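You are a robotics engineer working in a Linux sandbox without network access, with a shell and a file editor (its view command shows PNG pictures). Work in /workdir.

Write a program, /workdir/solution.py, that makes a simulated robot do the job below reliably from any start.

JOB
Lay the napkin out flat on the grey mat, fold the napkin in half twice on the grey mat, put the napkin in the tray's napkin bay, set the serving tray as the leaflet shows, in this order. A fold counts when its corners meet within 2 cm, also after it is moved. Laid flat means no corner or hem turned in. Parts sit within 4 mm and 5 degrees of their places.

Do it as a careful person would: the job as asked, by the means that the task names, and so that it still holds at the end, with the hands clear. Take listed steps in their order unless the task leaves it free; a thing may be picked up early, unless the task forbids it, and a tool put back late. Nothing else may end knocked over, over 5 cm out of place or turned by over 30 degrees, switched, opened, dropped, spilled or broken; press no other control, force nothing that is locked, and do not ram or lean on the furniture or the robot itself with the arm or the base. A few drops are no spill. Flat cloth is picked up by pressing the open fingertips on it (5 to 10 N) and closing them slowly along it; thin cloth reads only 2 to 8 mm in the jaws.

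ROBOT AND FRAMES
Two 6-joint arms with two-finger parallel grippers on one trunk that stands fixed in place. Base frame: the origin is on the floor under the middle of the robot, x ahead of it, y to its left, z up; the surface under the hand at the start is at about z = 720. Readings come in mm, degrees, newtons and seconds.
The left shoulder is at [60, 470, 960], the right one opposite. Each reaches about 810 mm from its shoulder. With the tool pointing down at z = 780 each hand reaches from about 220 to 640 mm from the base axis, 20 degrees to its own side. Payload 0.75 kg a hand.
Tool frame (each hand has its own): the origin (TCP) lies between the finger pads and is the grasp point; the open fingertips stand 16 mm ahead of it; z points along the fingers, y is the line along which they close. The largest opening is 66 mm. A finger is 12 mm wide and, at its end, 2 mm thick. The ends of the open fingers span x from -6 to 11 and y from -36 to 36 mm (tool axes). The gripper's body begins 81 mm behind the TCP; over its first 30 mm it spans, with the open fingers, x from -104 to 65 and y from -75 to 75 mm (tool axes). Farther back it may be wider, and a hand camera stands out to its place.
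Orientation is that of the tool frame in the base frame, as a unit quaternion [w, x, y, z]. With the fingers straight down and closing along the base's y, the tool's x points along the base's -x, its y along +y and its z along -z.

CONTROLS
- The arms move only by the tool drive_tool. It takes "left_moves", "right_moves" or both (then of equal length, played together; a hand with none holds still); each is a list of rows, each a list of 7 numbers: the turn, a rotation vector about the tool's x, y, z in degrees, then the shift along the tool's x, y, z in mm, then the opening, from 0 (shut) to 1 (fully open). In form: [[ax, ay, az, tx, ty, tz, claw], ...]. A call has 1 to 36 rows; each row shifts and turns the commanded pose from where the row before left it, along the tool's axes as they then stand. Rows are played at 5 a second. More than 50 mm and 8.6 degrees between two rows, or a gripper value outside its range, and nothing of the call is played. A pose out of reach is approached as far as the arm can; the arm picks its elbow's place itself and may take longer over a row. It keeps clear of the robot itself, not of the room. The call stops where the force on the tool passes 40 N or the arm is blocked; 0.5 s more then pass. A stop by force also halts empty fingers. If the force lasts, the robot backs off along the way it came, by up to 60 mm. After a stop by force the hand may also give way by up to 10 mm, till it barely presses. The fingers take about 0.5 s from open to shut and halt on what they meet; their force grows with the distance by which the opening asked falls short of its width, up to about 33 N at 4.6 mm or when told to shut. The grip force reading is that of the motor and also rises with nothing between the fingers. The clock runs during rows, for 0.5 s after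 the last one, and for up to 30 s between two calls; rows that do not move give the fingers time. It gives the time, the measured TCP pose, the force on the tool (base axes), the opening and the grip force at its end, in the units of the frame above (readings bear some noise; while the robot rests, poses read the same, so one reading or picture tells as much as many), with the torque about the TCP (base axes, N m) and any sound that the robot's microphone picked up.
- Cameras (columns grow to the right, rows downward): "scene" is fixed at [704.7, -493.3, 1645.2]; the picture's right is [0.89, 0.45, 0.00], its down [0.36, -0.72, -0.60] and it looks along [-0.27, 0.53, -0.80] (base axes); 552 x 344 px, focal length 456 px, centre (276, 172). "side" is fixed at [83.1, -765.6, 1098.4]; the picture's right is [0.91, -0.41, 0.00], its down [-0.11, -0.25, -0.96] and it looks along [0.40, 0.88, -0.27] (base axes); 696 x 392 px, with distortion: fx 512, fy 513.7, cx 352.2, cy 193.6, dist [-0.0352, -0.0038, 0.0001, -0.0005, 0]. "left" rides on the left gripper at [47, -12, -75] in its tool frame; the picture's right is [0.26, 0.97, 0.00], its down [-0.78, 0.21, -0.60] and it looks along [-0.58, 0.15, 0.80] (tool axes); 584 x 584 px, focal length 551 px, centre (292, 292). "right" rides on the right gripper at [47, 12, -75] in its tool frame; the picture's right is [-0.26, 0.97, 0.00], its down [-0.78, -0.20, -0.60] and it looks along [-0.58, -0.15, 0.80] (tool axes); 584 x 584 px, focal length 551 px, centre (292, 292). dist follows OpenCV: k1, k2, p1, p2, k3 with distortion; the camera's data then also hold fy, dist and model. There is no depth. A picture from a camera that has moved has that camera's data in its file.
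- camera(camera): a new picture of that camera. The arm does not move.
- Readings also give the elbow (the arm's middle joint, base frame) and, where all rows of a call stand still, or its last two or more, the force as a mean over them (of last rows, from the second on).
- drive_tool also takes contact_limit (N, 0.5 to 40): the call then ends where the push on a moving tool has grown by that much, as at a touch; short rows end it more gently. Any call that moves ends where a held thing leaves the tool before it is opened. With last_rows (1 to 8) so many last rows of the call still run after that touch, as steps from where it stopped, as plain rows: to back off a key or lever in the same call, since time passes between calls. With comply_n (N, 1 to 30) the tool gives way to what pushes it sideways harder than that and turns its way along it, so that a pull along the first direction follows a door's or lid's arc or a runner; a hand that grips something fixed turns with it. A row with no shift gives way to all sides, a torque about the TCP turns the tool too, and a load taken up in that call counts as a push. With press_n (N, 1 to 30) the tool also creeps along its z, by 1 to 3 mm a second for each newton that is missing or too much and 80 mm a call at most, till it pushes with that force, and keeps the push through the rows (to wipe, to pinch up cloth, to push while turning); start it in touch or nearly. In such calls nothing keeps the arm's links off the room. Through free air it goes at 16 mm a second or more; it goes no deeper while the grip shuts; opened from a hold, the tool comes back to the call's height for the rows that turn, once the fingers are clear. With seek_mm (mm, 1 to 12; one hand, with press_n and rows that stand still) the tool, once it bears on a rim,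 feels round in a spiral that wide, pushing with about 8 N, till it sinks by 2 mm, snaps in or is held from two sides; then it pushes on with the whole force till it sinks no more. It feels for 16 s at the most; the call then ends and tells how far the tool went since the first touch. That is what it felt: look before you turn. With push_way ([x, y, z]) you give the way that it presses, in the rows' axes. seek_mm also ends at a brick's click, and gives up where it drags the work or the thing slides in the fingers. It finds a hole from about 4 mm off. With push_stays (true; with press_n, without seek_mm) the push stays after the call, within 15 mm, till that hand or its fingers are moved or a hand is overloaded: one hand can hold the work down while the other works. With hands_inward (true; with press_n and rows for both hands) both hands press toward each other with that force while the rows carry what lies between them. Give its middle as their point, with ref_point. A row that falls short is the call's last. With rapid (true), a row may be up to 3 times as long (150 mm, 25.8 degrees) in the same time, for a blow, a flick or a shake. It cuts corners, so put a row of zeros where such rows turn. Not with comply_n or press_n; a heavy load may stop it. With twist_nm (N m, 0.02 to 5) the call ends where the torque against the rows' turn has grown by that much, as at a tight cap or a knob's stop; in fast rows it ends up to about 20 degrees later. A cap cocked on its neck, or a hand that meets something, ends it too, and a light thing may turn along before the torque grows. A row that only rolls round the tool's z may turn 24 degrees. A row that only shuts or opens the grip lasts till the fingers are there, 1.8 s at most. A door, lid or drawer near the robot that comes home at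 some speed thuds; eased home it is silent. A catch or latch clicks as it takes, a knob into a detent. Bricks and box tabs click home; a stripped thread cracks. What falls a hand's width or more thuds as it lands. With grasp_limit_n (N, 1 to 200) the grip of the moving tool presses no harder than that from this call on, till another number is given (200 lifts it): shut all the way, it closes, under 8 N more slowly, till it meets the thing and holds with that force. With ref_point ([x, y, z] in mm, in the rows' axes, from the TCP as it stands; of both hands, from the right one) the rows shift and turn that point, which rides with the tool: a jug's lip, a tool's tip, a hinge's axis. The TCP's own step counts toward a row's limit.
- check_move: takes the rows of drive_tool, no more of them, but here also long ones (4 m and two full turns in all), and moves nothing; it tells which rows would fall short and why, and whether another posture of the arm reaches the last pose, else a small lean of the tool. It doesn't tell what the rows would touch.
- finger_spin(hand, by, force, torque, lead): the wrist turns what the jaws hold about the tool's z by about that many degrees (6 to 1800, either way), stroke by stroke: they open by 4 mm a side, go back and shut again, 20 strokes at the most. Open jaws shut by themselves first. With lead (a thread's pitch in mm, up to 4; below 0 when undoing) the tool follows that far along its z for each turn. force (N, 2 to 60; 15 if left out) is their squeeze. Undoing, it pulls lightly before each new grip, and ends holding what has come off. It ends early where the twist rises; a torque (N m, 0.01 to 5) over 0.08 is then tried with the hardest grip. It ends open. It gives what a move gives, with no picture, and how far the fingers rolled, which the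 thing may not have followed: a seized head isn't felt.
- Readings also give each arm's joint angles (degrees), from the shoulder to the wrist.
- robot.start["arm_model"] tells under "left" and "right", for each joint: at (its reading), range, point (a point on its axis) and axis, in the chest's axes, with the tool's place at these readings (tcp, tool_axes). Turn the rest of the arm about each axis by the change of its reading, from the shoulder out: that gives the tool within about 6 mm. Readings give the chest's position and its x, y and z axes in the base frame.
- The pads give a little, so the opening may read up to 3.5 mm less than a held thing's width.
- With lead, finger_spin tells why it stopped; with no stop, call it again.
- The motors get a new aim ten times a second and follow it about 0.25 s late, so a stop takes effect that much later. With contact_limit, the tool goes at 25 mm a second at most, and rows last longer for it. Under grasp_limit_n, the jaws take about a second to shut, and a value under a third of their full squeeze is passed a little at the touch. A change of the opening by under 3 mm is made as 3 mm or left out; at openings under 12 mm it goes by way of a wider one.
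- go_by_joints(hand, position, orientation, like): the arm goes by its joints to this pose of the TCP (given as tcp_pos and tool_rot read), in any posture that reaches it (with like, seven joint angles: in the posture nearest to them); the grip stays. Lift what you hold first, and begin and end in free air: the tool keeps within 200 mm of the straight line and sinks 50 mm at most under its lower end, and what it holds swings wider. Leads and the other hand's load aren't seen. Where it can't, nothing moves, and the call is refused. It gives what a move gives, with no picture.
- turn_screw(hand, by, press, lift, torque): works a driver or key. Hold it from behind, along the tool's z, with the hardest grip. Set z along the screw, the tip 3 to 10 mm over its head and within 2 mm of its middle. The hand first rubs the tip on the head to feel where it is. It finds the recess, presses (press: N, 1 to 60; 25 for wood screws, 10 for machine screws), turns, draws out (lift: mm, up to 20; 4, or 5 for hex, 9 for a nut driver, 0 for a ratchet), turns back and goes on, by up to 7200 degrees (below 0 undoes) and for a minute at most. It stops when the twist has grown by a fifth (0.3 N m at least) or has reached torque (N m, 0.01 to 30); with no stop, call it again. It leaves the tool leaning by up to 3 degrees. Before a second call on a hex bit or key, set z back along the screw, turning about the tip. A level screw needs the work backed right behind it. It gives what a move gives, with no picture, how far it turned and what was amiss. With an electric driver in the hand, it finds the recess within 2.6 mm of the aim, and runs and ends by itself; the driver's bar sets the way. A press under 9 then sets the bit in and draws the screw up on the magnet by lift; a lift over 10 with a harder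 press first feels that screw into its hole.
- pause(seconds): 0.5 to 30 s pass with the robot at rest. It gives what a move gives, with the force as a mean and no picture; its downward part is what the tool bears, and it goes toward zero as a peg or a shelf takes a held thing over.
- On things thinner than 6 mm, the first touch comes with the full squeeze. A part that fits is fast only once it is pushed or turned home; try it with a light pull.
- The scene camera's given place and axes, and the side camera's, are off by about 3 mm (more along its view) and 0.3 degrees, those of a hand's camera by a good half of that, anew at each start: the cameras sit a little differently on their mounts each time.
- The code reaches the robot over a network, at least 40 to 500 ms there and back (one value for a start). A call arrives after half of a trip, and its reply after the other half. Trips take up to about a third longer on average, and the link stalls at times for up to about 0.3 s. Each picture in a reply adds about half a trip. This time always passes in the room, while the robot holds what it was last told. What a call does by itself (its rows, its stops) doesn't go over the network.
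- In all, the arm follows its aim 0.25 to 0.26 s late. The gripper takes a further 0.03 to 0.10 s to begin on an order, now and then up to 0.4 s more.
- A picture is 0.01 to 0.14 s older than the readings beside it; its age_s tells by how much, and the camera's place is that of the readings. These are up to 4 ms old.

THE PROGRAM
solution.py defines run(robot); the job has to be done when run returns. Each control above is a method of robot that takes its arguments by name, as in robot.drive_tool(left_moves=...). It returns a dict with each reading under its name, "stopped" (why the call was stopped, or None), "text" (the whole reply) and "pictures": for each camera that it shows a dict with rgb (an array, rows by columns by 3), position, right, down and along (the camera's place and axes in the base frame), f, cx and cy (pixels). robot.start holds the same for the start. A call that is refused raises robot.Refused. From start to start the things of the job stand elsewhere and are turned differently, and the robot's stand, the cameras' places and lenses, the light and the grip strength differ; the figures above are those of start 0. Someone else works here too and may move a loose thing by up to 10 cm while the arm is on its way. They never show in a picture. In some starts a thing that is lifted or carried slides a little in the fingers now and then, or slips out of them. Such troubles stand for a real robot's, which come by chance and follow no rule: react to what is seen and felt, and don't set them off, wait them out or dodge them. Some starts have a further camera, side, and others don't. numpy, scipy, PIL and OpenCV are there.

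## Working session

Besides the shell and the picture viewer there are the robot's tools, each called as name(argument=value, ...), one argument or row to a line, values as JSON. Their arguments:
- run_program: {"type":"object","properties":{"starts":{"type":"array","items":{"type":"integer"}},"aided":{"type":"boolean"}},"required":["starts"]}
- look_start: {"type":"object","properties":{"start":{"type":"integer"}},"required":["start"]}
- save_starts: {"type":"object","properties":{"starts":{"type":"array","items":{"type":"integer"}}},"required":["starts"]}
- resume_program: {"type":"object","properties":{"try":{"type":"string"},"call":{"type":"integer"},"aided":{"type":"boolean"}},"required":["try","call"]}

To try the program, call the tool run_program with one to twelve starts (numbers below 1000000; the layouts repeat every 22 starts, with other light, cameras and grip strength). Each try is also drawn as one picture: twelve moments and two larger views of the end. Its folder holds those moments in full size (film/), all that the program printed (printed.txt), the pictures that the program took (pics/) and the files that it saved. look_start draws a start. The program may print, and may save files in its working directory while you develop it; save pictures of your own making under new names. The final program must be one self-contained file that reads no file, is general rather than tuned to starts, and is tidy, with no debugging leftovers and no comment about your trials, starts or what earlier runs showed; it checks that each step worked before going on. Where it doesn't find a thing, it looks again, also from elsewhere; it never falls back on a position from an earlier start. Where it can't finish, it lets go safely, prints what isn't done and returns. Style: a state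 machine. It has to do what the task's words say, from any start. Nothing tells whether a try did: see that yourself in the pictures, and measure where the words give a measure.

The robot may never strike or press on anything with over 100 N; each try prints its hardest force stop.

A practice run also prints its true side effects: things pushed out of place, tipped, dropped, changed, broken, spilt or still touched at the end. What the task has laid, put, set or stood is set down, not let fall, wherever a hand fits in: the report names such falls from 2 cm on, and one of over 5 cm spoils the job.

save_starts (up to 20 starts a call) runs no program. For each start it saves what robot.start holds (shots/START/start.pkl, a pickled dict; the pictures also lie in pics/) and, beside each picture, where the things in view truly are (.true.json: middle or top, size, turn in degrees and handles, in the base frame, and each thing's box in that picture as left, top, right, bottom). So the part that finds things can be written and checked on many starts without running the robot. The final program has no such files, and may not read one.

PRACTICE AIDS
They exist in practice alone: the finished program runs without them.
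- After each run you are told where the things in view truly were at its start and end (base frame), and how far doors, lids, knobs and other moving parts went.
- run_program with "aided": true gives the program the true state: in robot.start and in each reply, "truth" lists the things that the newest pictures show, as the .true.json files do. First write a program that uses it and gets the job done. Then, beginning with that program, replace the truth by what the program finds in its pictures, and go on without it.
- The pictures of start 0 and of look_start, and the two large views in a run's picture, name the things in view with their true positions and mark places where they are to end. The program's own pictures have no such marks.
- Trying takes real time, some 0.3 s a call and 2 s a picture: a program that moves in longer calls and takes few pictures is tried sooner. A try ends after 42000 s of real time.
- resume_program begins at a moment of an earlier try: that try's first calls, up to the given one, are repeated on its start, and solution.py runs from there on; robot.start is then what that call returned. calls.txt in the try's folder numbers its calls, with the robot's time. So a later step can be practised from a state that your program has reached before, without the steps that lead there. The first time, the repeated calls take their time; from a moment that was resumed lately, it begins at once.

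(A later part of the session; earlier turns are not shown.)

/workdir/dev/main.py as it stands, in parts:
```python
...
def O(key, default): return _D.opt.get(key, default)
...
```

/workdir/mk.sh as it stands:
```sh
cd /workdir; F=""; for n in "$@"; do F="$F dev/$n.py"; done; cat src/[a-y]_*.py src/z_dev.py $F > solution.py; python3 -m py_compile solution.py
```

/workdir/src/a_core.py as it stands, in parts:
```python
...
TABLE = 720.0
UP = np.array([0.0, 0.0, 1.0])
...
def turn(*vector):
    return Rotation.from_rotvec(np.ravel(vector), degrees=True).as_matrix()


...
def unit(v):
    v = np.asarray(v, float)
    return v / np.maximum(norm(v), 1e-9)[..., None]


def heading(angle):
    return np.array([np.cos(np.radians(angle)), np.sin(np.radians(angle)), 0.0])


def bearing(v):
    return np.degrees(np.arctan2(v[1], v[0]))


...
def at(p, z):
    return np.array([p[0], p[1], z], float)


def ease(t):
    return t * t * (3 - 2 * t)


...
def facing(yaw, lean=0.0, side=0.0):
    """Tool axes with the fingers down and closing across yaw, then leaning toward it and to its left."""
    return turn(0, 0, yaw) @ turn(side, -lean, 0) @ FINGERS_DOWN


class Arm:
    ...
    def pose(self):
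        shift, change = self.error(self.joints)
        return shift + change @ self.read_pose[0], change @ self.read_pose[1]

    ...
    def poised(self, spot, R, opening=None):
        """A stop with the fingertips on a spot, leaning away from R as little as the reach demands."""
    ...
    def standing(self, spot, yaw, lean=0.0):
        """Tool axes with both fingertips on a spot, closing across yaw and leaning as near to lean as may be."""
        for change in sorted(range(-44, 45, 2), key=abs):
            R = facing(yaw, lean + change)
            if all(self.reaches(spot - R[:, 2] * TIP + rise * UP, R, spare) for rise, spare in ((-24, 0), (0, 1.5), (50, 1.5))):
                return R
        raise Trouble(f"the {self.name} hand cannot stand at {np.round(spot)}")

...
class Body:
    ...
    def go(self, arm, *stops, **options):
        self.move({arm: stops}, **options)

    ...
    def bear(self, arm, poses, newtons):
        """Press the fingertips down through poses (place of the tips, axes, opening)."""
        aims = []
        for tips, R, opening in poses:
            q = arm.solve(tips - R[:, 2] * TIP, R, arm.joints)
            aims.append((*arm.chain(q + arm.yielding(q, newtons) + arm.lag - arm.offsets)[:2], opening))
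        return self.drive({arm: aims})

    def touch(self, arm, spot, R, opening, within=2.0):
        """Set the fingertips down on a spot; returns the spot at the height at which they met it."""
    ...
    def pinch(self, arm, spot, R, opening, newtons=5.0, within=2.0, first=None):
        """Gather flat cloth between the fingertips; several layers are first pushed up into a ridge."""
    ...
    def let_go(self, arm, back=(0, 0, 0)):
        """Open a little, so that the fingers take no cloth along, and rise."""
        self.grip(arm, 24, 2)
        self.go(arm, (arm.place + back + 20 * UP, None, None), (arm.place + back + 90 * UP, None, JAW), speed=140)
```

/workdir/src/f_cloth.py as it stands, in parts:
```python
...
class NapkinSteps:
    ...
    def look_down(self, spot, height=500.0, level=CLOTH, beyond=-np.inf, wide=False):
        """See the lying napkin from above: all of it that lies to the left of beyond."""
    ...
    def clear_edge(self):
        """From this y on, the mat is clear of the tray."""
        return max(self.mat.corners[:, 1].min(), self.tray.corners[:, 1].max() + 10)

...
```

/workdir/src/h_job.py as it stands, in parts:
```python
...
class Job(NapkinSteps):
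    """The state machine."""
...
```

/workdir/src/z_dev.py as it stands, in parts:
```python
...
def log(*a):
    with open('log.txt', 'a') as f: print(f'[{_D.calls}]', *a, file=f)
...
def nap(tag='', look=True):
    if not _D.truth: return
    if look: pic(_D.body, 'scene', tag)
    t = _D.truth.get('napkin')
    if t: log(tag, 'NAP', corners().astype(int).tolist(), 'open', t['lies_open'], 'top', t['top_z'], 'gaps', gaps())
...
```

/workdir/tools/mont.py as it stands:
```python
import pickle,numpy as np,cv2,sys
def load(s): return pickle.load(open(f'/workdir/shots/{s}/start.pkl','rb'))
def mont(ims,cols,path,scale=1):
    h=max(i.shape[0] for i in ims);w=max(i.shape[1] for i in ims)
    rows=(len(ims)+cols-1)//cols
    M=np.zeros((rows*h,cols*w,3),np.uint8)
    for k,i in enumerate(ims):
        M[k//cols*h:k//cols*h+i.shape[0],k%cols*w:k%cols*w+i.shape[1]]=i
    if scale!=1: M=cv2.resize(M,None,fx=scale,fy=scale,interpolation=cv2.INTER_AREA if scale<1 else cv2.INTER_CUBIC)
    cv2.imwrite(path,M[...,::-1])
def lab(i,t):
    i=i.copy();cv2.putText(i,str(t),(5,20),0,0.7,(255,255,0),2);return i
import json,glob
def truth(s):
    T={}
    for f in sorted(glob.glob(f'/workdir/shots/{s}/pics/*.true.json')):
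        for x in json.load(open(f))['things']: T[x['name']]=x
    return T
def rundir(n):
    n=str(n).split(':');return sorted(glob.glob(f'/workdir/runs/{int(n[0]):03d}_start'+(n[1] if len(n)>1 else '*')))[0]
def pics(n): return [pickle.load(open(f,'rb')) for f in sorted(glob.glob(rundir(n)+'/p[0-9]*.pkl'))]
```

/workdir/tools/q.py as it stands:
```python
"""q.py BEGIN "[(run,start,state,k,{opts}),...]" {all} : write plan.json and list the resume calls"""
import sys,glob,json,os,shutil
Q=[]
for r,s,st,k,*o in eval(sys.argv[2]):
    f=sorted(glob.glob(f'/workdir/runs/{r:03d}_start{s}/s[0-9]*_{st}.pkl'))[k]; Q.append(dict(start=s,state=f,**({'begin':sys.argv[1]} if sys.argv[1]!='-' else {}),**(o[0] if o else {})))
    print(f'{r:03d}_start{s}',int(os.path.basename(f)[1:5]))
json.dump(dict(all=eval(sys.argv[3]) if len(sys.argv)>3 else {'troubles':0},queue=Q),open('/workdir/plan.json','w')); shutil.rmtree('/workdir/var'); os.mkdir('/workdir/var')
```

```bash
cd /workdir && cat runs/124_start6/log.txt | cut -c1-220; cat tools/sc.py tools/st.py tools/geo.py
```

```text
[218] options {'troubles': 0, 'start': 6, 'state': '/workdir/runs/110_start6/s0218_fold_second.pkl'}
[218] == fold_second t=0 real=0
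[226] ridge NAP [[628, 507, 721], [480, 197, 721], [472, 189, 721], [622, 501, 721]] open 0.48 top 743.0 gaps [343, 11, 346, 8, 354, 335]
[228]    pinch [482.6 375.  723.3] tips [-0.5  5.   0. ] w 2.7 F [-0.2  1.8 17.9]
[229] pinched NAP [[619, 495, 721], [484, 219, 722], [476, 206, 721], [616, 490, 721]] open 0.43 top 768.0 gaps [307, 15, 316, 5, 322, 301]
[232] hang2 NAP [[433, 556, 751], [440, 505, 781], [441, 503, 767], [433, 555, 754]] open 0.08 top 957.0 gaps [59, 14, 54, 3, 55, 57]
[234] laid2 NAP [[469, 340, 721], [447, 316, 721], [447, 334, 721], [473, 336, 721]] open 0.25 top 750.0 gaps [32, 18, 26, 5, 22, 32]
[236] == check_square t=457.0 real=307
[240]    seen NAP [[469, 341, 721], [447, 316, 721], [447, 334, 721], [473, 337, 721]] open 0.27 top 740.0 gaps [33, 18, 26, 5, 23, 33]
[240]    views 2 share 0.27 size [190.8 209.7] yaw -1.0 at [393.2 243. ]
[240] square NAP [[469, 341, 721], [447, 316, 721], [447, 334, 721], [473, 337, 721]] open 0.27 top 740.0 gaps [33, 18, 26, 5, 23, 33]
[240] == stow t=462.4 real=314
[246]    pinch [391.6 154.2 723.2] tips [ 0.7 -0.2 -0.2] w 2.5 F [-0.3  1.4  9.1]
[247] pinched3 NAP [[472, 319, 722], [448, 299, 721], [449, 316, 721], [475, 317, 721]] open 0.24 top 745.0 gaps [31, 17, 26, 3, 23, 32]
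[249] over NAP [[456, 174, 722], [432, 168, 721], [435, 185, 721], [457, 178, 722]] open 0.22 top 805.0 gaps [24, 17, 23, 4, 23, 26]
[251] in NAP [[460, 56, 727], [438, 51, 727], [440, 66, 727], [460, 61, 727]] open 0.23 top 763.0 gaps [22, 15, 20, 5, 22, 24]
[257]    seen NAP [[460, 62, 727], [439, 57, 727], [442, 72, 727], [460, 66, 727]] open 0.25 top 755.0 gaps [21, 15, 18, 4, 20, 22]
[257]    views 2 share 0.26 size [189.2 213.1] yaw -9.2 at [377.4 -12.6]
[257] stowed NAP [[460, 62, 727], [439, 57, 727], [442, 72, 727], [460, 66, 727]] open 0.25 top 755.0 gaps [21, 15, 18, 4, 20, 22]
[257] == end t=497.6 real=512
"""sc.py "[(run,tag,k),...]" N "(centre)" width cols : fixed camera crops round a 3D point"""
import sys;sys.path.insert(0,'/workdir/tools')
from geo import *
S=lib();N=int(sys.argv[2]);C=np.array(eval(sys.argv[3]),float);W=float(sys.argv[4]);ims=[]
for r,tag,k in eval(sys.argv[1]):
    Q=[p for p in pics(r) if p['tag']==tag]
    if k>=len(Q): ims.append(np.zeros((N,N,3),np.uint8));continue
    p=Q[k];v=mkview(S,p);c=v.project(C);w=W*v.focal[0]/np.linalg.norm(C-v.eye);s=N/w
    im=cv2.warpAffine(p['rgb'],np.array([[s,0,N/2-s*c[0]],[0,s,N/2-s*c[1]]]),(N,N),flags=cv2.INTER_CUBIC);n=tr(p,'napkin')
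    for j,q in enumerate(v.project(np.array(n['own_corners'])) if n else []):
        q=((q-c)*s+N/2).astype(int);cv2.circle(im,tuple(map(int,q)),3,(0,255,255),1);cv2.putText(im,str(j),(int(q[0])+4,int(q[1])),0,0.45,(0,255,255),1)
    cv2.putText(im,f"{r} {tag} {k}",(3,N-6),0,0.5,(255,255,0),1);ims.append(im)
mont(ims,int(sys.argv[5]),'/workdir/view/m.png')
"""st.py RUN:start "[(state,k),...]" N box cols : top mosaics of the k-th look of a state"""
import sys;sys.path.insert(0,'/workdir/tools')
from geo import *
import warnings;warnings.simplefilter('ignore')
S=lib();N=int(sys.argv[2]);box=eval(sys.argv[3]);ims=[]
for r,st,k in eval(sys.argv[1]):
    P=pics(r);G=[]
    for i,p in enumerate(P):
        if p['tag']=='down' and p['state']==st:
            if i and P[i-1]['tag']=='down' and P[i-1]['state']==st and G and p['calls']-P[i-1]['calls']<4: G[-1].append(p)
            else: G.append([p])
    if k>=len(G): ims.append(np.zeros((N,N,3),np.uint8));continue
    res=(box[1]-box[0])/N; xs=np.arange(box[1],box[0],-res)[:N];ys=np.arange(box[3],box[2],-res)[:N]
    X=np.stack([*np.meshgrid(xs,ys,indexing='ij'),np.full((len(xs),len(ys)),721.)],-1)
    im=np.full((len(xs),len(ys),3),np.nan,np.float32)
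    for p in G[k]:
        v=mkview(S,p);a=v.shows(v.rgb,X);im=np.where(np.isnan(im),a,im)
    im=grid(np.nan_to_num(im).astype(np.uint8),box[1],box[3],res,100);n=tr(G[k][-1],'napkin')
    for j,c in enumerate(n['own_corners'] if n else []):
        u=(int((box[3]-c[1])/res),int((box[1]-c[0])/res));cv2.circle(im,u,4,(0,255,255),1);cv2.putText(im,str(j),(u[0]+5,u[1]),0,0.5,(0,255,255),1)
    cv2.putText(im,f"{r} {st} {k}",(3,N-6),0,0.5,(255,255,0),1);ims.append(im)
mont(ims,int(sys.argv[4]),'/workdir/view/m.png')
import sys;sys.path.insert(0,'/workdir/tools')
from mont import *
from scipy.spatial.transform import Rotation as Rot
from scipy.optimize import least_squares
np.set_printoptions(suppress=True,precision=2,linewidth=200)
def camR(p):
    R=np.array([p['right'],p['down'],p['along']]).T
    u,_,vt=np.linalg.svd(R); return u@vt
def proj(p,X,R=None,C=None):
    R=camR(p) if R is None else R; C=p['position'] if C is None else C
    c=(np.atleast_2d(X)-C)@R
    x=c[:,:2]/c[:,2:]
    if 'dist' in p:
        k=p['dist'];r2=(x**2).sum(1,keepdims=True);x=x*(1+k[0]*r2+k[1]*r2**2)
    return x*[p['f'],p.get('fy',p['f'])]+[p['cx'],p['cy']]
def circ(c,r,n=40):
    a=np.linspace(0,2*np.pi,n);return np.c_[c[0]+r*np.cos(a),c[1]+r*np.sin(a),np.full(n,c[2])]
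def trayT(t):
    a=np.radians(t['yaw']+90);R=np.array([[np.cos(a),-np.sin(a),0],[np.sin(a),np.cos(a),0],[0,0,1]])
    return lambda X:np.atleast_2d(X)@R.T+[t['centre'][0],t['centre'][1],0]
def draw(im,p,X,col=(0,255,255),R=None,C=None,s=1):
    R_=camR(p) if R is None else R; C_=p['position'] if C is None else C
    if (((X-C_)@R_)[:,2]<10).any(): return
    u=proj(p,X,R,C)
    cv2.polylines(im,[np.round((u*s-0.5)*16).astype(np.int32)],False,col,1,cv2.LINE_AA,4)
def overlay(p,T,R=None,C=None):
    im=p['rgb'].copy();f=trayT(T['serving tray'])
    rect=np.array([[-165,-135,740],[165,-135,740],[165,135,740],[-165,135,740],[-165,-135,740.]])
    for i in range(4): draw(im,p,f(np.linspace(rect[i],rect[i+1],2)),R=R,C=C)
    for k,r,z in [('salt pot',22,766),('oregano pot',22,766),('pepper pot',22,766),('oil cruet',11,815),('blue lid',22,728),('green lid',22,728),('black lid',22,728),('yellow stopper',11.5,744)]:
        draw(im,p,circ([*T[k]['centre'][:2],z],r),R=R,C=C)
    return im
def ortho(p,x0,x1,y0,y1,z,res=1.0,f=None,R=None,C=None):
    xs=np.arange(x1,x0,-res);ys=np.arange(y1,y0,-res)
    X=np.stack([*np.meshgrid(xs,ys,indexing='ij'),np.full((len(xs),len(ys)),float(z))],-1).reshape(-1,3)
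    if f: X=f(X)
    u=(proj(p,X,R,C)-0.5).reshape(len(xs),len(ys),2).astype(np.float32)
    return cv2.remap(p['rgb'],u[...,0],u[...,1],cv2.INTER_CUBIC)
def grid(im,x1,y1,res,step=50):
    im=im.copy()
    for x in np.arange(np.floor(x1/step)*step,x1-im.shape[0]*res,-step):
        r=int((x1-x)/res);cv2.line(im,(0,r),(12,r),(0,255,255),1);cv2.putText(im,str(int(x)),(14,r+4),0,0.4,(0,255,255),1)
    for y in np.arange(np.floor(y1/step)*step,y1-im.shape[1]*res,-step):
        r=int((y1-y)/res);cv2.line(im,(r,0),(r,12),(0,255,255),1);cv2.putText(im,str(int(y)),(r-10,24),0,0.4,(0,255,255),1)
    return im
import types
def lib():
    m=types.ModuleType('lib'); src=''.join(open(f).read() for f in sorted(glob.glob('/workdir/src/[a-y]_*.py')))
    exec(compile(src,'lib','exec'),m.__dict__); return m
_model=load(0)['arm_model']
def mkview(S,p):
    arm=None
    if p['cam'] in('left','right'):
        st=dict(p['read']);st['arm_model']=_model
        arm=S.Arm(p['cam'],st)
        if 'cal' in p: arm.offsets,arm.mount=p['cal'][p['cam']]
    return S.View(p['cam'],p,arm)
def tr(p,name):
    for t in p['truth'] or []:
        if t['name']==name: return t
def marked(S,p):
    v=mkview(S,p);im=p['rgb'].copy();n=tr(p,'napkin')
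    if n:
        for k,u in enumerate(v.project(np.array(n['own_corners']))):
            if abs(u).max()<3000:
                cv2.circle(im,tuple(int(x) for x in u),6,(0,255,255),1);cv2.putText(im,str(k),(int(u[0])+7,int(u[1])),0,0.5,(0,255,255),1)
    return im
def vortho(v,x0,x1,y0,y1,z=721,res=1.0):
    xs=np.arange(x1,x0,-res);ys=np.arange(y1,y0,-res)
    X=np.stack([*np.meshgrid(xs,ys,indexing='ij'),np.full((len(xs),len(ys)),float(z))],-1)
    u=v.project(X).astype(np.float32)
    return cv2.remap(v.rgb,u[...,0],u[...,1],cv2.INTER_CUBIC)
def topview(S,p,box=(250,750,0,600),res=1.0):
    im=grid(vortho(mkview(S,p),*box,721,res),box[1],box[3],res);n=tr(p,'napkin')
    if n:
        for k,c in enumerate(n['own_corners']):
            u=(int((box[3]-c[1])/res),int((box[1]-c[0])/res));cv2.circle(im,u,4,(0,255,255),1);cv2.putText(im,str(k),(u[0]+5,u[1]),0,0.5,(0,255,255),1)
    return im
import re
def survey(S,s,run=101):
    P=pics(f'{run}:{s}'); txt=open(rundir(f'{run}:{s}')+'/printed.txt').read(); L=[l for l in txt.splitlines() if l.startswith('[')]
    cal={n:[np.array(json.loads(x)) for x in re.findall(r'\[.*?\]',l)] for n,l in zip(('left','right'),L)}
    T={}
    for p in P:
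        p['cal']=cal
        for t in p['truth']: T[t['name']]=t
    return [mkview(S,p) for p in P if p['cam']!='scene'],T
```

```bash
cd /workdir && python3 tools/sc.py "[('124:6','ridge',0),('124:6','pinched',0),('124:6','hang2',0),('124:6','laid2',0)]" 330 "(450,380,790)" 480 4 && cp view/m.png view/a.png && python3 tools/st.py "[('110:6','settle_strip',0),('124:6','check_square',0),('124:6','stow',0)]" 440 "(230,670,-150,600)" 3 2>/dev/null; python3 tools/st.py "[('124:6','check_square',0)]" 500 "(260,540,110,390)" 1; cp view/m.png view/b.png; python3 tools/st.py "[('124:6','stow',0)]" 500 "(220,520,-170,130)" 1; python3 -c "
import cv2,numpy as np
a,b,c=[cv2.imread('/workdir/view/'+n+'.png') for n in 'abm']
w=a.shape[1];r=np.hstack([b,c]);r=np.pad(r,((0,0),(0,w-r.shape[1]),(0,0)));cv2.imwrite('/workdir/view/m.png',np.vstack([a,r]))"
```

```text
(no output)
```

View /workdir/view/m.png

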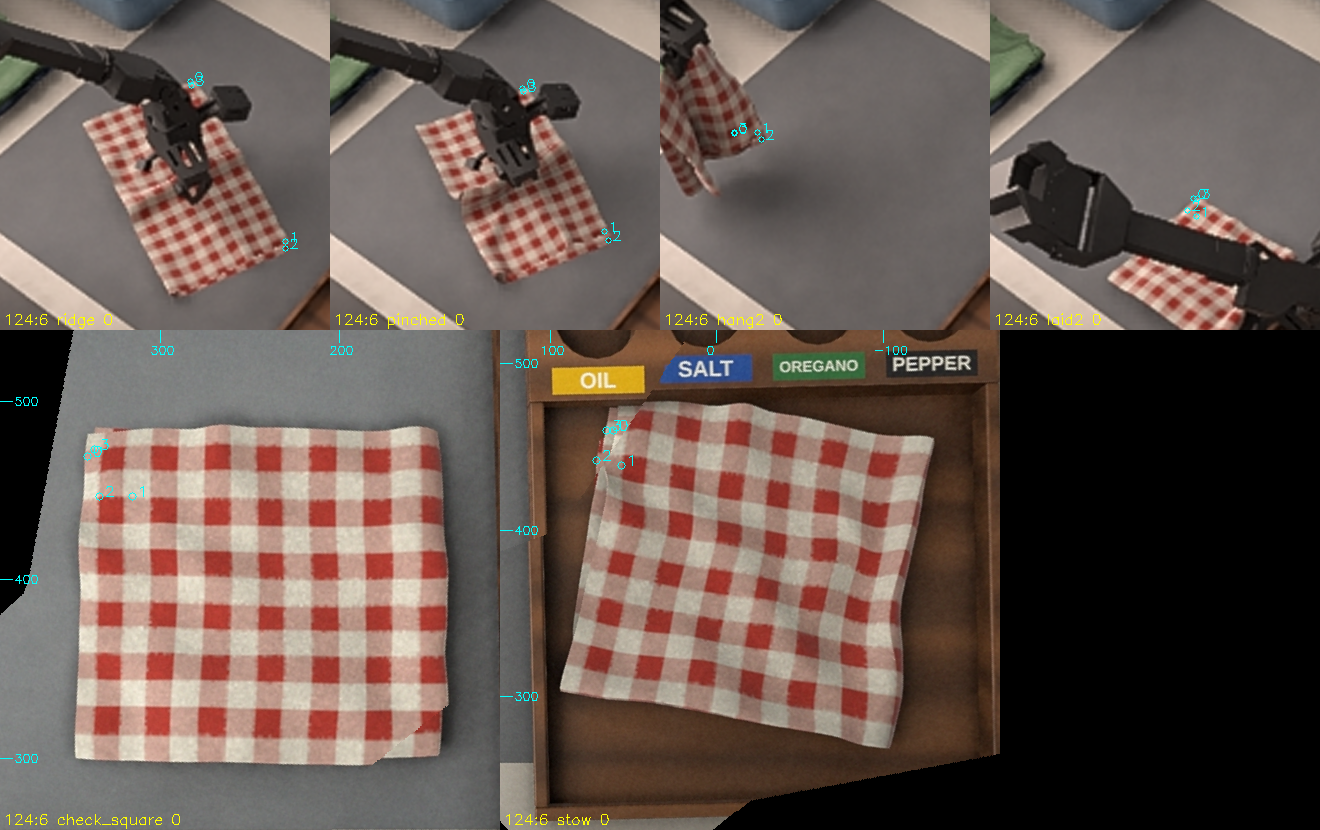

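```bash
cd /workdir && sh tools/f2.sh 111 112 113 114 115 116 117 118 119 120 121 122 123 | cut -c1-330; for s in 2 5 6 14 19; do grep -E "square|pinch \[|strip NAP" runs/110_start$s/log.txt | tail -3 | cut -c1-200; done; cat tools/f2.sh; cat src/d_cloth_sight.py | sed -n 60,145p
```

```text
111_start6  rate2: 22|w 10.1|pinched  [323,14,334,3,338,320]|hang2  [37,182,252,89,165,88]|square  [48,154,181,132,129,176]|
112_start6  n2: 13|w 9.9|pinched  [323,13,331,5,336,318]|hang2  [38,151,218,88,154,85]|square  [25,109,205,102,112,113]|
113_start6  n2: 13,rate2: 22|w 10.1|pinched  [323,12,331,5,335,319]|hang2  [37,163,215,64,168,71]|square  [69,138,192,95,108,141]|
114_start6  n2: 2|w 9.5|pinched  [325,14,335,4,339,321]|hang2  [29,172,251,83,175,105]|square  [50,181,148,172,155,221]|
115_start6  in2: 135|w 9.9|pinched  [347,12,353,6,359,342]|hang2  [36,84,147,53,94,72]|square  [69,113,68,64,70,130]|
116_start6 
117_start6  begin: inspect|w 9.9|pinched  [325,13,334,4,338,320]|h15  [322,15,332,5,337,317]|h30  [319,15,330,5,334,314]|h60  [303,29,330,3,332,301]|h100  [236,62,330,36,299,268]|h160  [85,130,334,123,214,203]|h230  [21,145,273,133,153,149]|
118_start6 |ridge  [340,14,348,5,354,335]|STOP drive_tool stopped in row 13 (left hand): the held thing left the tool; the commanded pose is now the measured one|w 3.6|pinched  [308,22,328,2,330,305]|hang2  [47,34,19,13,29,36]|square  [50,40,9,1,10,49]|
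119_start6  open2: 48|ridge  [333,13,342,4,346,329]|STOP drive_tool stopped in row 9 (left hand): the held thing left the tool; the commanded pose is now the measured one|w 2.7|pinched  [297,20,317,1,317,297]|hang2  [56,22,24,13,36,45]|square  [41,33,19,4,20,37]|
120_start6  first2: 0,bias2: 6|w 9.1|pinched  [321,13,331,3,334,318]|hang2  [61,38,39,31,68,41]|square  [35,40,32,35,53,48]|
121_start6  in2: 174,first2: 0,open2: 44,scale: 1.35,runs: 1.1|w 2.5|pinched  [365,10,367,7,373,358]|hang2  [50,56,22,15,23,57]|laid2  [57,66,9,17,16,70]|square  [57,66,9,17,16,70]|
122_start6  in2: 10,first2: 0,open2: 44,scale: 1.35,runs: 1.1|w 2.3|pinched  [332,29,359,7,358,333]|hang2  [105,303,349,235,230,158]|laid2  [106,64,277,232,112,215]|square  [106,63,276,232,112,215]|
123_start6  n2: 12,ridge: 26|ridge  [341,9,342,8,350,332]|w 3.0|pinched  [299,13,307,5,313,294]|hang2  [44,19,22,15,37,31]|laid2  [15,21,4,12,11,25]|square  [17,22,4,11,11,25]|
[229]    pinch [546.7 399.3 720.8] tips [1.2 3.6 0. ] w 2.2 F [-3.5  1.   9.8]
[236] == check_square t=413.2 real=2185
[241] square NAP [[459, 373, 723], [451, 369, 722], [447, 396, 727], [458, 349, 721]] open 0.27 top 757.0
[139]    pinch [531.9 448.3 720.9] tips [-0.5 -0.6 -0.3] w 0.0 F [-1.6  0.2  8.8]
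[273]    pinch [330.  384.  720.8] tips [-0.4 -0.1 -0. ] w 2.2 F [-3.   0.3  9.2]
[303]    pinch [416.6 374.5 720.6] tips [-0.7  2.5  0. ] w 1.7 F [-1.3  0.  11.1]
[224]    pinch [482.6 375.  723.1] tips [ 0.6  0.8 -0.1] w 9.5 F [ 1.4  0.1 11.6]
[231] == check_square t=441.1 real=2288
[236] square NAP [[427, 355, 732], [454, 322, 724], [312, 291, 721], [317, 460, 728]] open 0.27 top 768.0
[188]    pinch [595.3 434.  722.7] tips [ 3.4  0.7 -0.1] w 1.7 F [-8.6  0.2  5.8]
[195] == check_square t=345.1 real=1848
[200] square NAP [[531, 419, 721], [381, 559, 721], [352, 484, 721], [511, 423, 721]] open 0.33 top 761.0
[152]    pinch [489.9 520.2 720.5] tips [0.7 1.4 0.1] w 10.1 F [-0.9  0.1 10.8]
[159] == check_square t=331.6 real=1780
[164] square NAP [[505, 531, 722], [439, 595, 721], [361, 467, 721], [511, 503, 721]] open 0.28 top 770.0
# f2.sh runs... : options and corner gaps
for r in "$@"; do for d in /workdir/runs/${r}_*; do echo -n "$(basename $d) "; grep -h -E "options|gaps|pinch |!!|Error|STOP|SHORT" $d/log.txt | sed -E "s/^\[[0-9]+\] *//; s/options.*pkl',?//; s/NAP.*gaps//; s/pinch .* w ([0-9.]+) F.*/w \1/; s/['{}]//g; s/, /,/g" | grep -v '^seen' | tr '\n' '|'; echo; done; done

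    def section(self, height):
        """The middle of the napkin that far above its tip, and the way from there to one of its hems."""
        middle = self.tip
        for level in np.linspace(0, height, int(height / 6) + 1)[1:]:
            middle = at(middle, self.tip[2] + level)
            acrosses, middles, halves = [], [], []
            steps = np.arange(-level * 1.5 - 15, level * 1.5 + 15)
            for view, mask in zip(self.views, self.masks):
                across = unit(np.cross(UP, middle - view.eye))
                runs, count = ndimage.label(sample(mask, view.project(middle + steps[:, None] * across), -1) > 0)
                if count:
                    run = steps[runs == runs[runs > 0][np.argmin(np.abs(steps[runs > 0]))]]
                    acrosses.append(across[:2])
                    middles.append(run.mean())
                    halves.append(max(np.ptp(run) / 2 - 3, 0))
            if len(acrosses) < 2:
                raise Trouble("the napkin's tip is not seen clearly")
            middle = middle + at(np.linalg.lstsq(acrosses, middles, rcond=None)[0], 0)
        ways = np.array([heading(a) for a in range(0, 180, 3)])
        shares = np.abs(ways[:, :2] @ np.transpose(acrosses))
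        lengths = np.minimum(shares @ halves / (shares ** 2).sum(1), 1.1 * height)
        best = np.argmin(norm(shares * lengths[:, None] - halves))
        return middle, ways[best] * lengths[best]


class Lying:
    """The outline and pattern of the napkin where it lies, from views above it."""

    def __init__(self, views, level=TABLE + 1):
        self.level, points = level, plan(level)
        images = [balanced(view) for view in views]
        self.red = mosaic(views, map(redness, images), points)
        pink, strong = (cv2.morphologyEx((self.red > least).astype(np.uint8), cv2.MORPH_OPEN, disc(3))
                        for least in (0.026, 0.085))
        pink &= cv2.dilate(strong, disc(44 / CELL))
        labels, _ = ndimage.label(cv2.morphologyEx(pink, cv2.MORPH_CLOSE, disc(34 / CELL)))
        sizes = np.bincount(labels.ravel(), minlength=2)[1:] * CELL ** 2
        if sizes.max() < 0.04 * NAPKIN ** 2:
            raise Trouble("the napkin is not seen")
        self.mask = self.with_white_checks(labels == 1 + sizes.argmax(), mosaic(views, [rgb.min(-1) for rgb in images], points))
        self.share = self.mask.sum() * CELL ** 2 / NAPKIN ** 2
        self.points = points[self.mask]
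        self.outline = points[self.mask & ~ndimage.binary_erosion(self.mask)]
        self.hidden = points[self.mask & ndimage.binary_dilation(np.isnan(self.red), iterations=3)]
        middle, size, yaw = cv2.minAreaRect(self.outline[:, :2].astype(np.float32))
        self.frame = Frame(middle, wrap(yaw, 90), np.array(size if abs(wrap(yaw, 180)) < 45 else size[::-1]) + CELL)

    @staticmethod
    def with_white_checks(mask, light):
        """Add the light patches on the border of the coloured checks, unless they reach far out as the table does."""
        gap = ndimage.distance_transform_edt(~mask) * CELL
        ring = (gap > 14) & (gap < 30) & np.isfinite(light)
        total, weight = (cv2.GaussianBlur(np.where(ring, layer, 0).astype(np.float32), (0, 0), 10 / CELL) for layer in (light, 1))
        patches, _ = ndimage.label((gap > 0) & (light * weight > 1.3 * total))
        mask = mask | ~np.isin(patches, [0, *np.unique(patches[gap > 20])])
        labels, _ = ndimage.label(cv2.morphologyEx(mask.astype(np.uint8), cv2.MORPH_OPEN, disc(3)))
        return ndimage.binary_fill_holes(labels == 1 + np.bincount(labels.ravel())[1:].argmax())

    def depth(self, spots):
        """How far inside the outline the spots lie."""
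        cells = np.moveaxis(np.asarray(spots)[..., :2] - PLAN_CORNER, -1, 0) / CELL
        return ndimage.map_coordinates(ndimage.distance_transform_edt(self.mask) * CELL, cells.reshape(2, -1), order=1)

    def stripes(self, spot, yaws, reach=36.0):
        """Strength and phase, as complex numbers, of the stripes that cross each yaw round a spot."""
        offsets, red = self.points - at(spot, self.level), np.nan_to_num(np.clip(self.red[self.mask], 0, 0.25))
        near = norm(offsets) < reach
        weights = np.cos(norm(offsets[near]) / reach * np.pi / 2)
        red = (red[near] - np.average(red[near], weights=weights)) * weights / weights.sum()
        return np.exp(-2j * np.pi / CHECK * np.array([heading(yaw) for yaw in yaws]) @ offsets[near].T) @ red

    def corner(self, outward, reach=50.0):
        """The corner that points about that way: its place, the ways of its hems and how much is cut off it."""
        point = self.outline[np.argmax(self.outline @ heading(outward))]
        near = self.points[norm(self.points - point) < 50]
        inward = bearing(near.mean(0) - point)
        yaws = inward - 45 + np.arange(-30.0, 31.0)
        strength = np.abs(self.stripes(near.mean(0), yaws)) + np.abs(self.stripes(near.mean(0), yaws + 90))
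        hems = np.array([heading(yaws[strength.argmax()] + angle) for angle in (0, 90)])
        near = near[norm(near - point) < reach]
        place = at((np.min(near @ hems.T, 0) - CELL / 2) @ hems, self.level)
        return place, hems, norm(self.outline - place).min()

    def corners(self):
        return np.array([self.corner(self.frame.yaw + angle)[0] for angle in (-135, -45, 45, 135)])grep: /workdir/runs/116_start6/log.txt: No such file or directory
```

```bash
cd /workdir && ls dev | tr '\n' ' '; cat > dev/x.py <<'EOF'
def _gather(self, spot, R, first=66, ridge=26, n=12, close=True):
    body, left = self.body, self.left
    spot = body.touch(left, spot, R, first)
    body.bear(left, [(spot, R, w) for w in [first, *np.linspace(first, ridge, 10)]], n)
    return spot
def _lift_open(self, spot, R, w0, w1):
    self.body.bear(self.left, [(spot + UP * rise, R, w) for rise, w in ((6, max(w0, 14)), (12, max(w0, 20)), (12, max(w0, 26)), (12, w1), (12, w1))], 0)
def _f2(self):
    body, left = self.body, self.left
    corners = self.strip.corners()
    along = unit(corners[2] - corners[1]); across = np.cross(along, UP); mid = corners[1:3].mean(0)
    for d in O('pre', []):
        spot = mid - across * d; R = left.standing(spot, bearing(across))
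        spot = _gather(self, spot, R, 50, 0); log('   pinch pre w', left.width, 'F')
        _lift_open(self, spot, R, 0, 40); body.go(left, (left.place + 60 * UP, None, None)); nap('pre')
    spot = mid - across * O('in2', 93); R = left.standing(spot, bearing(across), O('lean2', 0))
    spot = _gather(self, spot, R); _lift_open(self, spot, R, 26, 66); nap('ridge')
    body.bear(left, [(spot + 6 * UP, R, 66)], 0)
    body.bear(left, [(spot, R, w) for w in [66, 66, *np.linspace(66, 20, 10)]], 12)
    for k in range(5):
        body.bear(left, [(spot + UP * O('rise', 5), R, w) for w in (20, 20, 14, 7, 0, 0)], 0)
        log('   pinch k w', left.width, 'F')
        if left.width < 5.5: break
    nap('pinched')
    end = np.array([400, self.clear_edge() + 35, TABLE]); back = heading(90)
    def stop(run, height, pitch): return left.poised(end + back * run + UP * height, facing(0, 0, pitch))
    K = dict(base=(215, 90, ((340, 170, 10), (250, 145, 25), (140, 110, 38), (60, 60, 40), (0, 14, 40))),
             low=(160, 90, ((330, 145, 10), (250, 120, 25), (170, 70, 38), (100, 30, 40), (0, 14, 40))),
             fast=(215, 230, ((340, 170, 10), (250, 145, 25), (140, 110, 38), (60, 60, 40), (0, 14, 40))),
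             steep=(200, 110, ((340, 150, 20), (270, 80, 40), (190, 30, 40), (100, 40, 40), (0, 14, 40))),
             pump=(200, 110, ((340, 150, 20), (270, 80, 40), (200, 25, 40), (150, 100, 30), (90, 60, 40), (0, 14, 40))))
    for name in O('lays', ['low', 'base', 'steep', 'pump', 'fast']):
        h, speed, keys = K[name]
        body.go(left, left.poised(at(left.tips, TABLE + 100), left.pose[1]), left.poised(at(left.tips + back * 20, TABLE + h), facing(0)), stop(370, h, 0), speed=150)
        nap('hang')
        body.go(left, *[stop(*key) for key in keys], speed=speed)
        nap(name)
    return None
Job.fold_second = _f2
EOF
sh mk.sh main x; python3 tools/q.py - "[(110,6,'fold_second',0,{}),(110,6,'fold_second',0,{'in2':55})]"
```

```text
base.py c1.py e1.py e10.py e11.py e12.py e13.py e14.py e15.py e16.py e17.py e18.py e19.py e2.py e20.py e21.py e22.py e23.py e24.py e25.py e26.py e27.py e28.py e29.py e3.py e30.py e31.py e32.py e33.py e34.py e35.py e36.py e37.py e38.py e39.py e4.py e40.py e41.py e42.py e5.py e6.py e7.py e8.py e9.py lib1.py lib2.py main.py s1.py x.py x1.py 110_start6 218
110_start6 218
```

resume_program(
  try="110_start6",
  call=218,
  aided=true,
)

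```text
start 6: the program ran to its end; ended at 487 s after 32 calls; force stops 0; side effects: table napkin is still touched; picture: runs/127_start6/film.png
truly, at the start (base frame, mm): napkin middle [356.0, -28.0, 747.0], its own corners [[263.0, 68.0, 727.0], [301.0, -100.0, 727.0], [350.0, -38.0, 797.0], [444.0, 70.0, 727.0]], 21% lying open; grey mat top [518.0, 370.0, 720.0], turned -90.0 degrees; tray's napkin bay top [345.0, -21.0, 726.0], turned -89.0 degrees; serving tray middle [385.0, -20.0, 730.0], turned -89.0 degrees; oil cruet middle [603.0, -199.0, 767.0], turned 83.0 degrees; yellow stopper middle [549.0, -279.0, 733.0], turned 86.0 degrees; salt pot middle [442.0, -247.0, 743.0], turned -38.0 degrees; blue lid middle [480.0, -364.0, 732.0], turned -91.0 degrees; oregano pot middle [357.0, -249.0, 743.0], turned -5.0 degrees; green lid middle [341.0, -349.0, 732.0], turned -11.0 degrees; pepper pot middle [275.0, -221.0, 743.0], turned 3.0 degrees; black lid middle [250.0, -316.0, 732.0], turned 95.0 degrees; caper jar middle [443.0, -525.0, 753.0], turned -90.0 degrees; olive oil tin middle [312.0, -525.0, 740.0], turned 0.0 degrees; sea salt box middle [533.0, -520.0, 740.0], turned -86.0 degrees; shipping label middle [593.0, -645.0, 795.0], turned -90.0 degrees
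truly, at the end (base frame, mm): napkin middle [390.0, 235.0, 729.0], its own corners [[470.0, 339.0, 725.0], [442.0, 306.0, 721.0], [405.0, 321.0, 721.0], [471.0, 337.0, 723.0]], 25% lying open; grey mat top [518.0, 370.0, 720.0], turned -90.0 degrees; tray's napkin bay top [345.0, -21.0, 726.0], turned -89.0 degrees; serving tray middle [385.0, -20.0, 730.0], turned -89.0 degrees; oil cruet middle [603.0, -199.0, 767.0], turned 83.0 degrees; yellow stopper middle [549.0, -279.0, 733.0], turned 86.0 degrees; salt pot middle [442.0, -247.0, 743.0], turned -38.0 degrees; blue lid middle [480.0, -364.0, 732.0], turned -91.0 degrees; oregano pot middle [357.0, -249.0, 743.0], turned -5.0 degrees; green lid middle [341.0, -349.0, 732.0], turned -11.0 degrees; pepper pot middle [275.0, -221.0, 743.0], turned 3.0 degrees; black lid middle [250.0, -316.0, 732.0], turned 95.0 degrees; olive oil tin middle [312.0, -525.0, 740.0], turned 0.0 degrees; caper jar middle [443.0, -525.0, 753.0], turned -90.0 degrees
```

resume_program(
  try="110_start6",
  call=218,
  aided=true,
)

```text
start 6: the program ran to its end; ended at 487 s after 32 calls; force stops 0; side effects: table napkin is still touched; picture: runs/128_start6/film.png
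truly, at the start (base frame, mm): napkin middle [356.0, -28.0, 747.0], its own corners [[263.0, 68.0, 727.0], [301.0, -100.0, 727.0], [350.0, -38.0, 797.0], [444.0, 70.0, 727.0]], 21% lying open; grey mat top [518.0, 370.0, 720.0], turned -90.0 degrees; tray's napkin bay top [345.0, -21.0, 726.0], turned -89.0 degrees; serving tray middle [385.0, -20.0, 730.0], turned -89.0 degrees; oil cruet middle [603.0, -199.0, 767.0], turned 83.0 degrees; yellow stopper middle [549.0, -279.0, 733.0], turned 86.0 degrees; salt pot middle [442.0, -247.0, 743.0], turned -38.0 degrees; blue lid middle [480.0, -364.0, 732.0], turned -91.0 degrees; oregano pot middle [357.0, -249.0, 743.0], turned -5.0 degrees; green lid middle [341.0, -349.0, 732.0], turned -11.0 degrees; pepper pot middle [275.0, -221.0, 743.0], turned 3.0 degrees; black lid middle [250.0, -316.0, 732.0], turned 95.0 degrees; caper jar middle [443.0, -525.0, 753.0], turned -90.0 degrees; olive oil tin middle [312.0, -525.0, 740.0], turned 0.0 degrees; sea salt box middle [533.0, -520.0, 740.0], turned -86.0 degrees; shipping label middle [593.0, -645.0, 795.0], turned -90.0 degrees
truly, at the end (base frame, mm): napkin middle [370.0, 239.0, 729.0], its own corners [[461.0, 324.0, 721.0], [467.0, 275.0, 721.0], [487.0, 288.0, 721.0], [453.0, 327.0, 721.0]], 26% lying open; grey mat top [518.0, 370.0, 720.0], turned -90.0 degrees; tray's napkin bay top [345.0, -21.0, 726.0], turned -89.0 degrees; serving tray middle [385.0, -20.0, 730.0], turned -89.0 degrees; oil cruet middle [603.0, -199.0, 767.0], turned 83.0 degrees; yellow stopper middle [549.0, -279.0, 733.0], turned 86.0 degrees; salt pot middle [442.0, -247.0, 743.0], turned -38.0 degrees; blue lid middle [480.0, -364.0, 732.0], turned -91.0 degrees; oregano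 pot middle [357.0, -249.0, 743.0], turned -5.0 degrees; green lid middle [341.0, -349.0, 732.0], turned -11.0 degrees; pepper pot middle [275.0, -221.0, 743.0], turned 3.0 degrees; black lid middle [250.0, -316.0, 732.0], turned 95.0 degrees; olive oil tin middle [312.0, -525.0, 740.0], turned 0.0 degrees; caper jar middle [443.0, -525.0, 753.0], turned -90.0 degrees
```

```bash
cd /workdir; sh tools/f2.sh 127 128; grep -hE "^\[[0-9]+\] (low|base|steep|pump|fast) NAP" runs/12[78]_start6/log.txt | cut -c1-100; tail -qn1 runs/12[78]_start6/log.txt
```

```text
127_start6 |ridge  [344,10,345,9,354,335]|STOP drive_tool stopped in row 12 (left hand): the held thing left the tool; the commanded pose is now the measured one|w 2.5|pinched  [294,25,316,3,318,291]|hang  [63,15,52,15,63,55]|low  [48,21,34,6,32,48]|hang  [48,24,33,11,42,38]|base  [41,39,62,5,63,37]|hang  [52,33,49,7,53,45]|steep  [64,32,63,5,65,60]|hang  [47,37,54,5,52,46]|pump  [55,22,63,4,62,55]|hang  [44,38,55,3,54,43]|fast  [43,39,67,3,67,42]|
128_start6  in2: 55|ridge  [347,11,349,8,357,338]|STOP drive_tool stopped in row 12 (left hand): the held thing left the tool; the commanded pose is now the measured one|w 2.3|pinched  [281,13,300,9,295,286]|hang  [33,15,23,18,23,29]|low  [83,63,18,5,22,78]|hang  [72,40,47,5,42,74]|base  [44,27,43,3,40,45]|hang  [58,33,47,10,38,63]|steep  [45,23,44,9,38,46]|hang  [54,34,46,11,35,62]|pump  [46,21,42,12,32,52]|hang  [52,30,46,11,35,60]|fast  [49,23,51,8,44,53]|
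[234] low NAP [[475, 341, 723], [439, 309, 721], [445, 330, 720], [479, 336, 722]] open 0.25 top 759
[238] base NAP [[474, 340, 725], [449, 307, 721], [413, 322, 721], [474, 335, 723]] open 0.25 top 76
[242] steep NAP [[477, 336, 726], [430, 292, 721], [414, 320, 721], [476, 331, 723]] open 0.25 top 7
[246] pump NAP [[471, 340, 726], [427, 306, 724], [411, 322, 721], [473, 337, 724]] open 0.25 top 75
[250] fast NAP [[470, 339, 725], [442, 306, 721], [405, 321, 721], [471, 337, 723]] open 0.25 top 76
[234] low NAP [[474, 317, 721], [445, 239, 721], [474, 295, 721], [470, 313, 721]] open 0.26 top 756
[238] base NAP [[468, 321, 721], [463, 277, 721], [489, 286, 721], [465, 322, 721]] open 0.26 top 75
[242] steep NAP [[459, 327, 722], [457, 282, 721], [478, 293, 721], [450, 328, 722]] open 0.26 top 7
[246] pump NAP [[463, 324, 721], [465, 278, 721], [478, 295, 721], [452, 329, 722]] open 0.25 top 75
[250] fast NAP [[461, 324, 721], [467, 275, 721], [487, 288, 721], [453, 327, 721]] open 0.26 top 75
[250] == end t=486.6 real=451
[250] == end t=486.5 real=434
```

```bash
cd /workdir && cat > dev/x.py <<'EOF'
def _f2(self):
    body, left = self.body, self.left
    c = self.strip.corners()
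    f = unit(c[2] - c[1]); across = np.cross(f, UP)
    first = c[1] - across * O('in2', 93); last = c[2] - across * O('in2', 93)
    log(c, f)
    def att(pitch):   # pitch > 0: fingers point forward
        if O('kind', 1) == 1: return turn(np.cross(f, UP) * pitch) @ facing(bearing(across))
        return facing(bearing(-f), -pitch)
    p0 = O('p0', 0); spot = first + f * O('d', 10)
    body.pinch(left, spot, att(p0), O('open', 44), 12, within=3)
    nap('pinched')
    start = left.tips; goal = at(last - f * O('short', 25), TABLE + 14); mid = (start + goal) / 2; half = (goal - start) / 2
    def stop(a, H):
        return left.poised(mid - half * np.cos(np.radians(a)) + UP * H * np.sin(np.radians(a)), att(p0 + (O('p1', -45) - p0) * ease(a / 180)))
    for n, (H, speed) in enumerate(O('lays', [(150, 150), (90, 150), (150, 230)])):
        if n:
            body.go(left, *[stop(a, 150) for a in (150, 120, 90, 60, 30, 0)], speed=200); body.go(left, left.poised(start - f * 12 + 10 * UP, att(p0))); nap('back')
            c0 = corners()
        body.go(left, *[stop(a, H) for a in (25, 50, 70, 90)], speed=speed) if n == 0 else None
        if n == 0: nap('top')
        body.go(left, *[stop(a, H) for a in (25, 50, 70, 90, 110, 130, 155, 180) if a > 90 or n], speed=speed)
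        nap('lay')
    body.let_go(left, f * 15); nap('free')
    self.look_down(mid + half / 2, 400)
    return None
Job.fold_second = _f2
EOF
sh mk.sh main x; python3 tools/q.py - "[(110,6,'fold_second',0,{}),(110,6,'fold_second',0,{'kind':2,'d':18,'p0':25,'p1':-48})]"
```

```text
110_start6 218
110_start6 218
```

resume_program(
  try="110_start6",
  call=218,
  aided=true,
)

```text
start 6: the program ran to its end; ended at 461 s after 30 calls; force stops 0; side effects: none; picture: runs/129_start6/film.png
truly, at the start (base frame, mm): napkin middle [356.0, -28.0, 747.0], its own corners [[263.0, 68.0, 727.0], [301.0, -100.0, 727.0], [350.0, -38.0, 797.0], [444.0, 70.0, 727.0]], 21% lying open; grey mat top [518.0, 370.0, 720.0], turned -90.0 degrees; tray's napkin bay top [345.0, -21.0, 726.0], turned -89.0 degrees; serving tray middle [385.0, -20.0, 730.0], turned -89.0 degrees; oil cruet middle [603.0, -199.0, 767.0], turned 83.0 degrees; yellow stopper middle [549.0, -279.0, 733.0], turned 86.0 degrees; salt pot middle [442.0, -247.0, 743.0], turned -38.0 degrees; blue lid middle [480.0, -364.0, 732.0], turned -91.0 degrees; oregano pot middle [357.0, -249.0, 743.0], turned -5.0 degrees; green lid middle [341.0, -349.0, 732.0], turned -11.0 degrees; pepper pot middle [275.0, -221.0, 743.0], turned 3.0 degrees; black lid middle [250.0, -316.0, 732.0], turned 95.0 degrees; caper jar middle [443.0, -525.0, 753.0], turned -90.0 degrees; olive oil tin middle [312.0, -525.0, 740.0], turned 0.0 degrees; sea salt box middle [533.0, -520.0, 740.0], turned -86.0 degrees; shipping label middle [593.0, -645.0, 795.0], turned -90.0 degrees
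truly, at the end (base frame, mm): napkin middle [506.0, 428.0, 725.0], its own corners [[620.0, 497.0, 721.0], [512.0, 499.0, 722.0], [615.0, 299.0, 721.0], [617.0, 492.0, 721.0]], 34% lying open; grey mat top [518.0, 370.0, 720.0], turned -90.0 degrees; tray's napkin bay top [345.0, -21.0, 726.0], turned -89.0 degrees; serving tray middle [385.0, -20.0, 730.0], turned -89.0 degrees; oil cruet middle [603.0, -199.0, 767.0], turned 83.0 degrees; yellow stopper middle [549.0, -279.0, 733.0], turned 86.0 degrees; salt pot middle [442.0, -247.0, 743.0], turned -38.0 degrees; blue lid middle [480.0, -364.0, 732.0], turned -91.0 degrees; oregano pot middle [357.0, -249.0, 743.0], turned -5.0 degrees; green lid middle [341.0, -349.0, 732.0], turned -11.0 degrees; pepper pot middle [275.0, -221.0, 743.0], turned 3.0 degrees; black lid middle [250.0, -316.0, 732.0], turned 95.0 degrees; folded t-shirt middle [421.0, 799.0, 751.0], turned -89.0 degrees; olive oil tin middle [312.0, -525.0, 740.0], turned 0.0 degrees; folded t-shirt middle [418.0, 803.0, 730.0], turned -91.0 degrees; caper jar middle [443.0, -525.0, 753.0], turned -90.0 degrees
```

resume_program(
  try="110_start6",
  call=218,
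  aided=true,
)

```text
start 6: the program ran to its end; ended at 469 s after 30 calls; force stops 0; side effects: none; picture: runs/130_start6/film.png
truly, at the start (base frame, mm): napkin middle [356.0, -28.0, 747.0], its own corners [[263.0, 68.0, 727.0], [301.0, -100.0, 727.0], [350.0, -38.0, 797.0], [444.0, 70.0, 727.0]], 21% lying open; grey mat top [518.0, 370.0, 720.0], turned -90.0 degrees; tray's napkin bay top [345.0, -21.0, 726.0], turned -89.0 degrees; serving tray middle [385.0, -20.0, 730.0], turned -89.0 degrees; oil cruet middle [603.0, -199.0, 767.0], turned 83.0 degrees; yellow stopper middle [549.0, -279.0, 733.0], turned 86.0 degrees; salt pot middle [442.0, -247.0, 743.0], turned -38.0 degrees; blue lid middle [480.0, -364.0, 732.0], turned -91.0 degrees; oregano pot middle [357.0, -249.0, 743.0], turned -5.0 degrees; green lid middle [341.0, -349.0, 732.0], turned -11.0 degrees; pepper pot middle [275.0, -221.0, 743.0], turned 3.0 degrees; black lid middle [250.0, -316.0, 732.0], turned 95.0 degrees; caper jar middle [443.0, -525.0, 753.0], turned -90.0 degrees; olive oil tin middle [312.0, -525.0, 740.0], turned 0.0 degrees; sea salt box middle [533.0, -520.0, 740.0], turned -86.0 degrees; shipping label middle [593.0, -645.0, 795.0], turned -90.0 degrees
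truly, at the end (base frame, mm): napkin middle [512.0, 444.0, 727.0], its own corners [[616.0, 489.0, 722.0], [533.0, 470.0, 729.0], [622.0, 358.0, 721.0], [618.0, 496.0, 722.0]], 30% lying open; grey mat top [518.0, 370.0, 720.0], turned -90.0 degrees; tray's napkin bay top [345.0, -21.0, 726.0], turned -89.0 degrees; serving tray middle [385.0, -20.0, 730.0], turned -89.0 degrees; oil cruet middle [603.0, -199.0, 767.0], turned 83.0 degrees; yellow stopper middle [549.0, -279.0, 733.0], turned 86.0 degrees; salt pot middle [442.0, -247.0, 743.0], turned -38.0 degrees; blue lid middle [480.0, -364.0, 732.0], turned -91.0 degrees; oregano pot middle [357.0, -249.0, 743.0], turned -5.0 degrees; green lid middle [341.0, -349.0, 732.0], turned -11.0 degrees; pepper pot middle [275.0, -221.0, 743.0], turned 3.0 degrees; black lid middle [250.0, -316.0, 732.0], turned 95.0 degrees; folded t-shirt middle [421.0, 799.0, 751.0], turned -89.0 degrees; olive oil tin middle [312.0, -525.0, 740.0], turned 0.0 degrees; folded t-shirt middle [418.0, 803.0, 730.0], turned -91.0 degrees; caper jar middle [443.0, -525.0, 753.0], turned -90.0 degrees
```

```bash
cd /workdir; sh tools/f2.sh 129 130; python3 tools/sc.py "[(r+':6',t,k) for r in ('129','130') for t,k in (('pinched',0),('top',0),('lay',0),('lay',1),('free',0))]" 300 "(480,380,770)" 480 5
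```

```text
129_start6 |w 8.7|pinched  [369,9,369,8,377,361]|top  [245,162,303,8,311,237]|lay  [27,222,202,9,209,26]|back  [306,182,205,7,211,299]|lay  [126,218,196,7,202,121]|back  [304,182,195,6,201,298]|lay  [108,224,193,5,198,105]|free  [108,224,193,5,198,105]|
130_start6  kind: 2,d: 18,p0: 25,p1: -48|w 4.4|pinched  [370,15,369,6,375,364]|top  [240,176,303,5,308,235]|lay  [111,171,169,5,173,106]|back  [295,158,175,4,171,298]|lay  [81,151,153,4,149,82]|back  [291,163,157,6,151,297]|lay  [85,146,138,7,131,89]|free  [85,143,138,7,131,89]|
```

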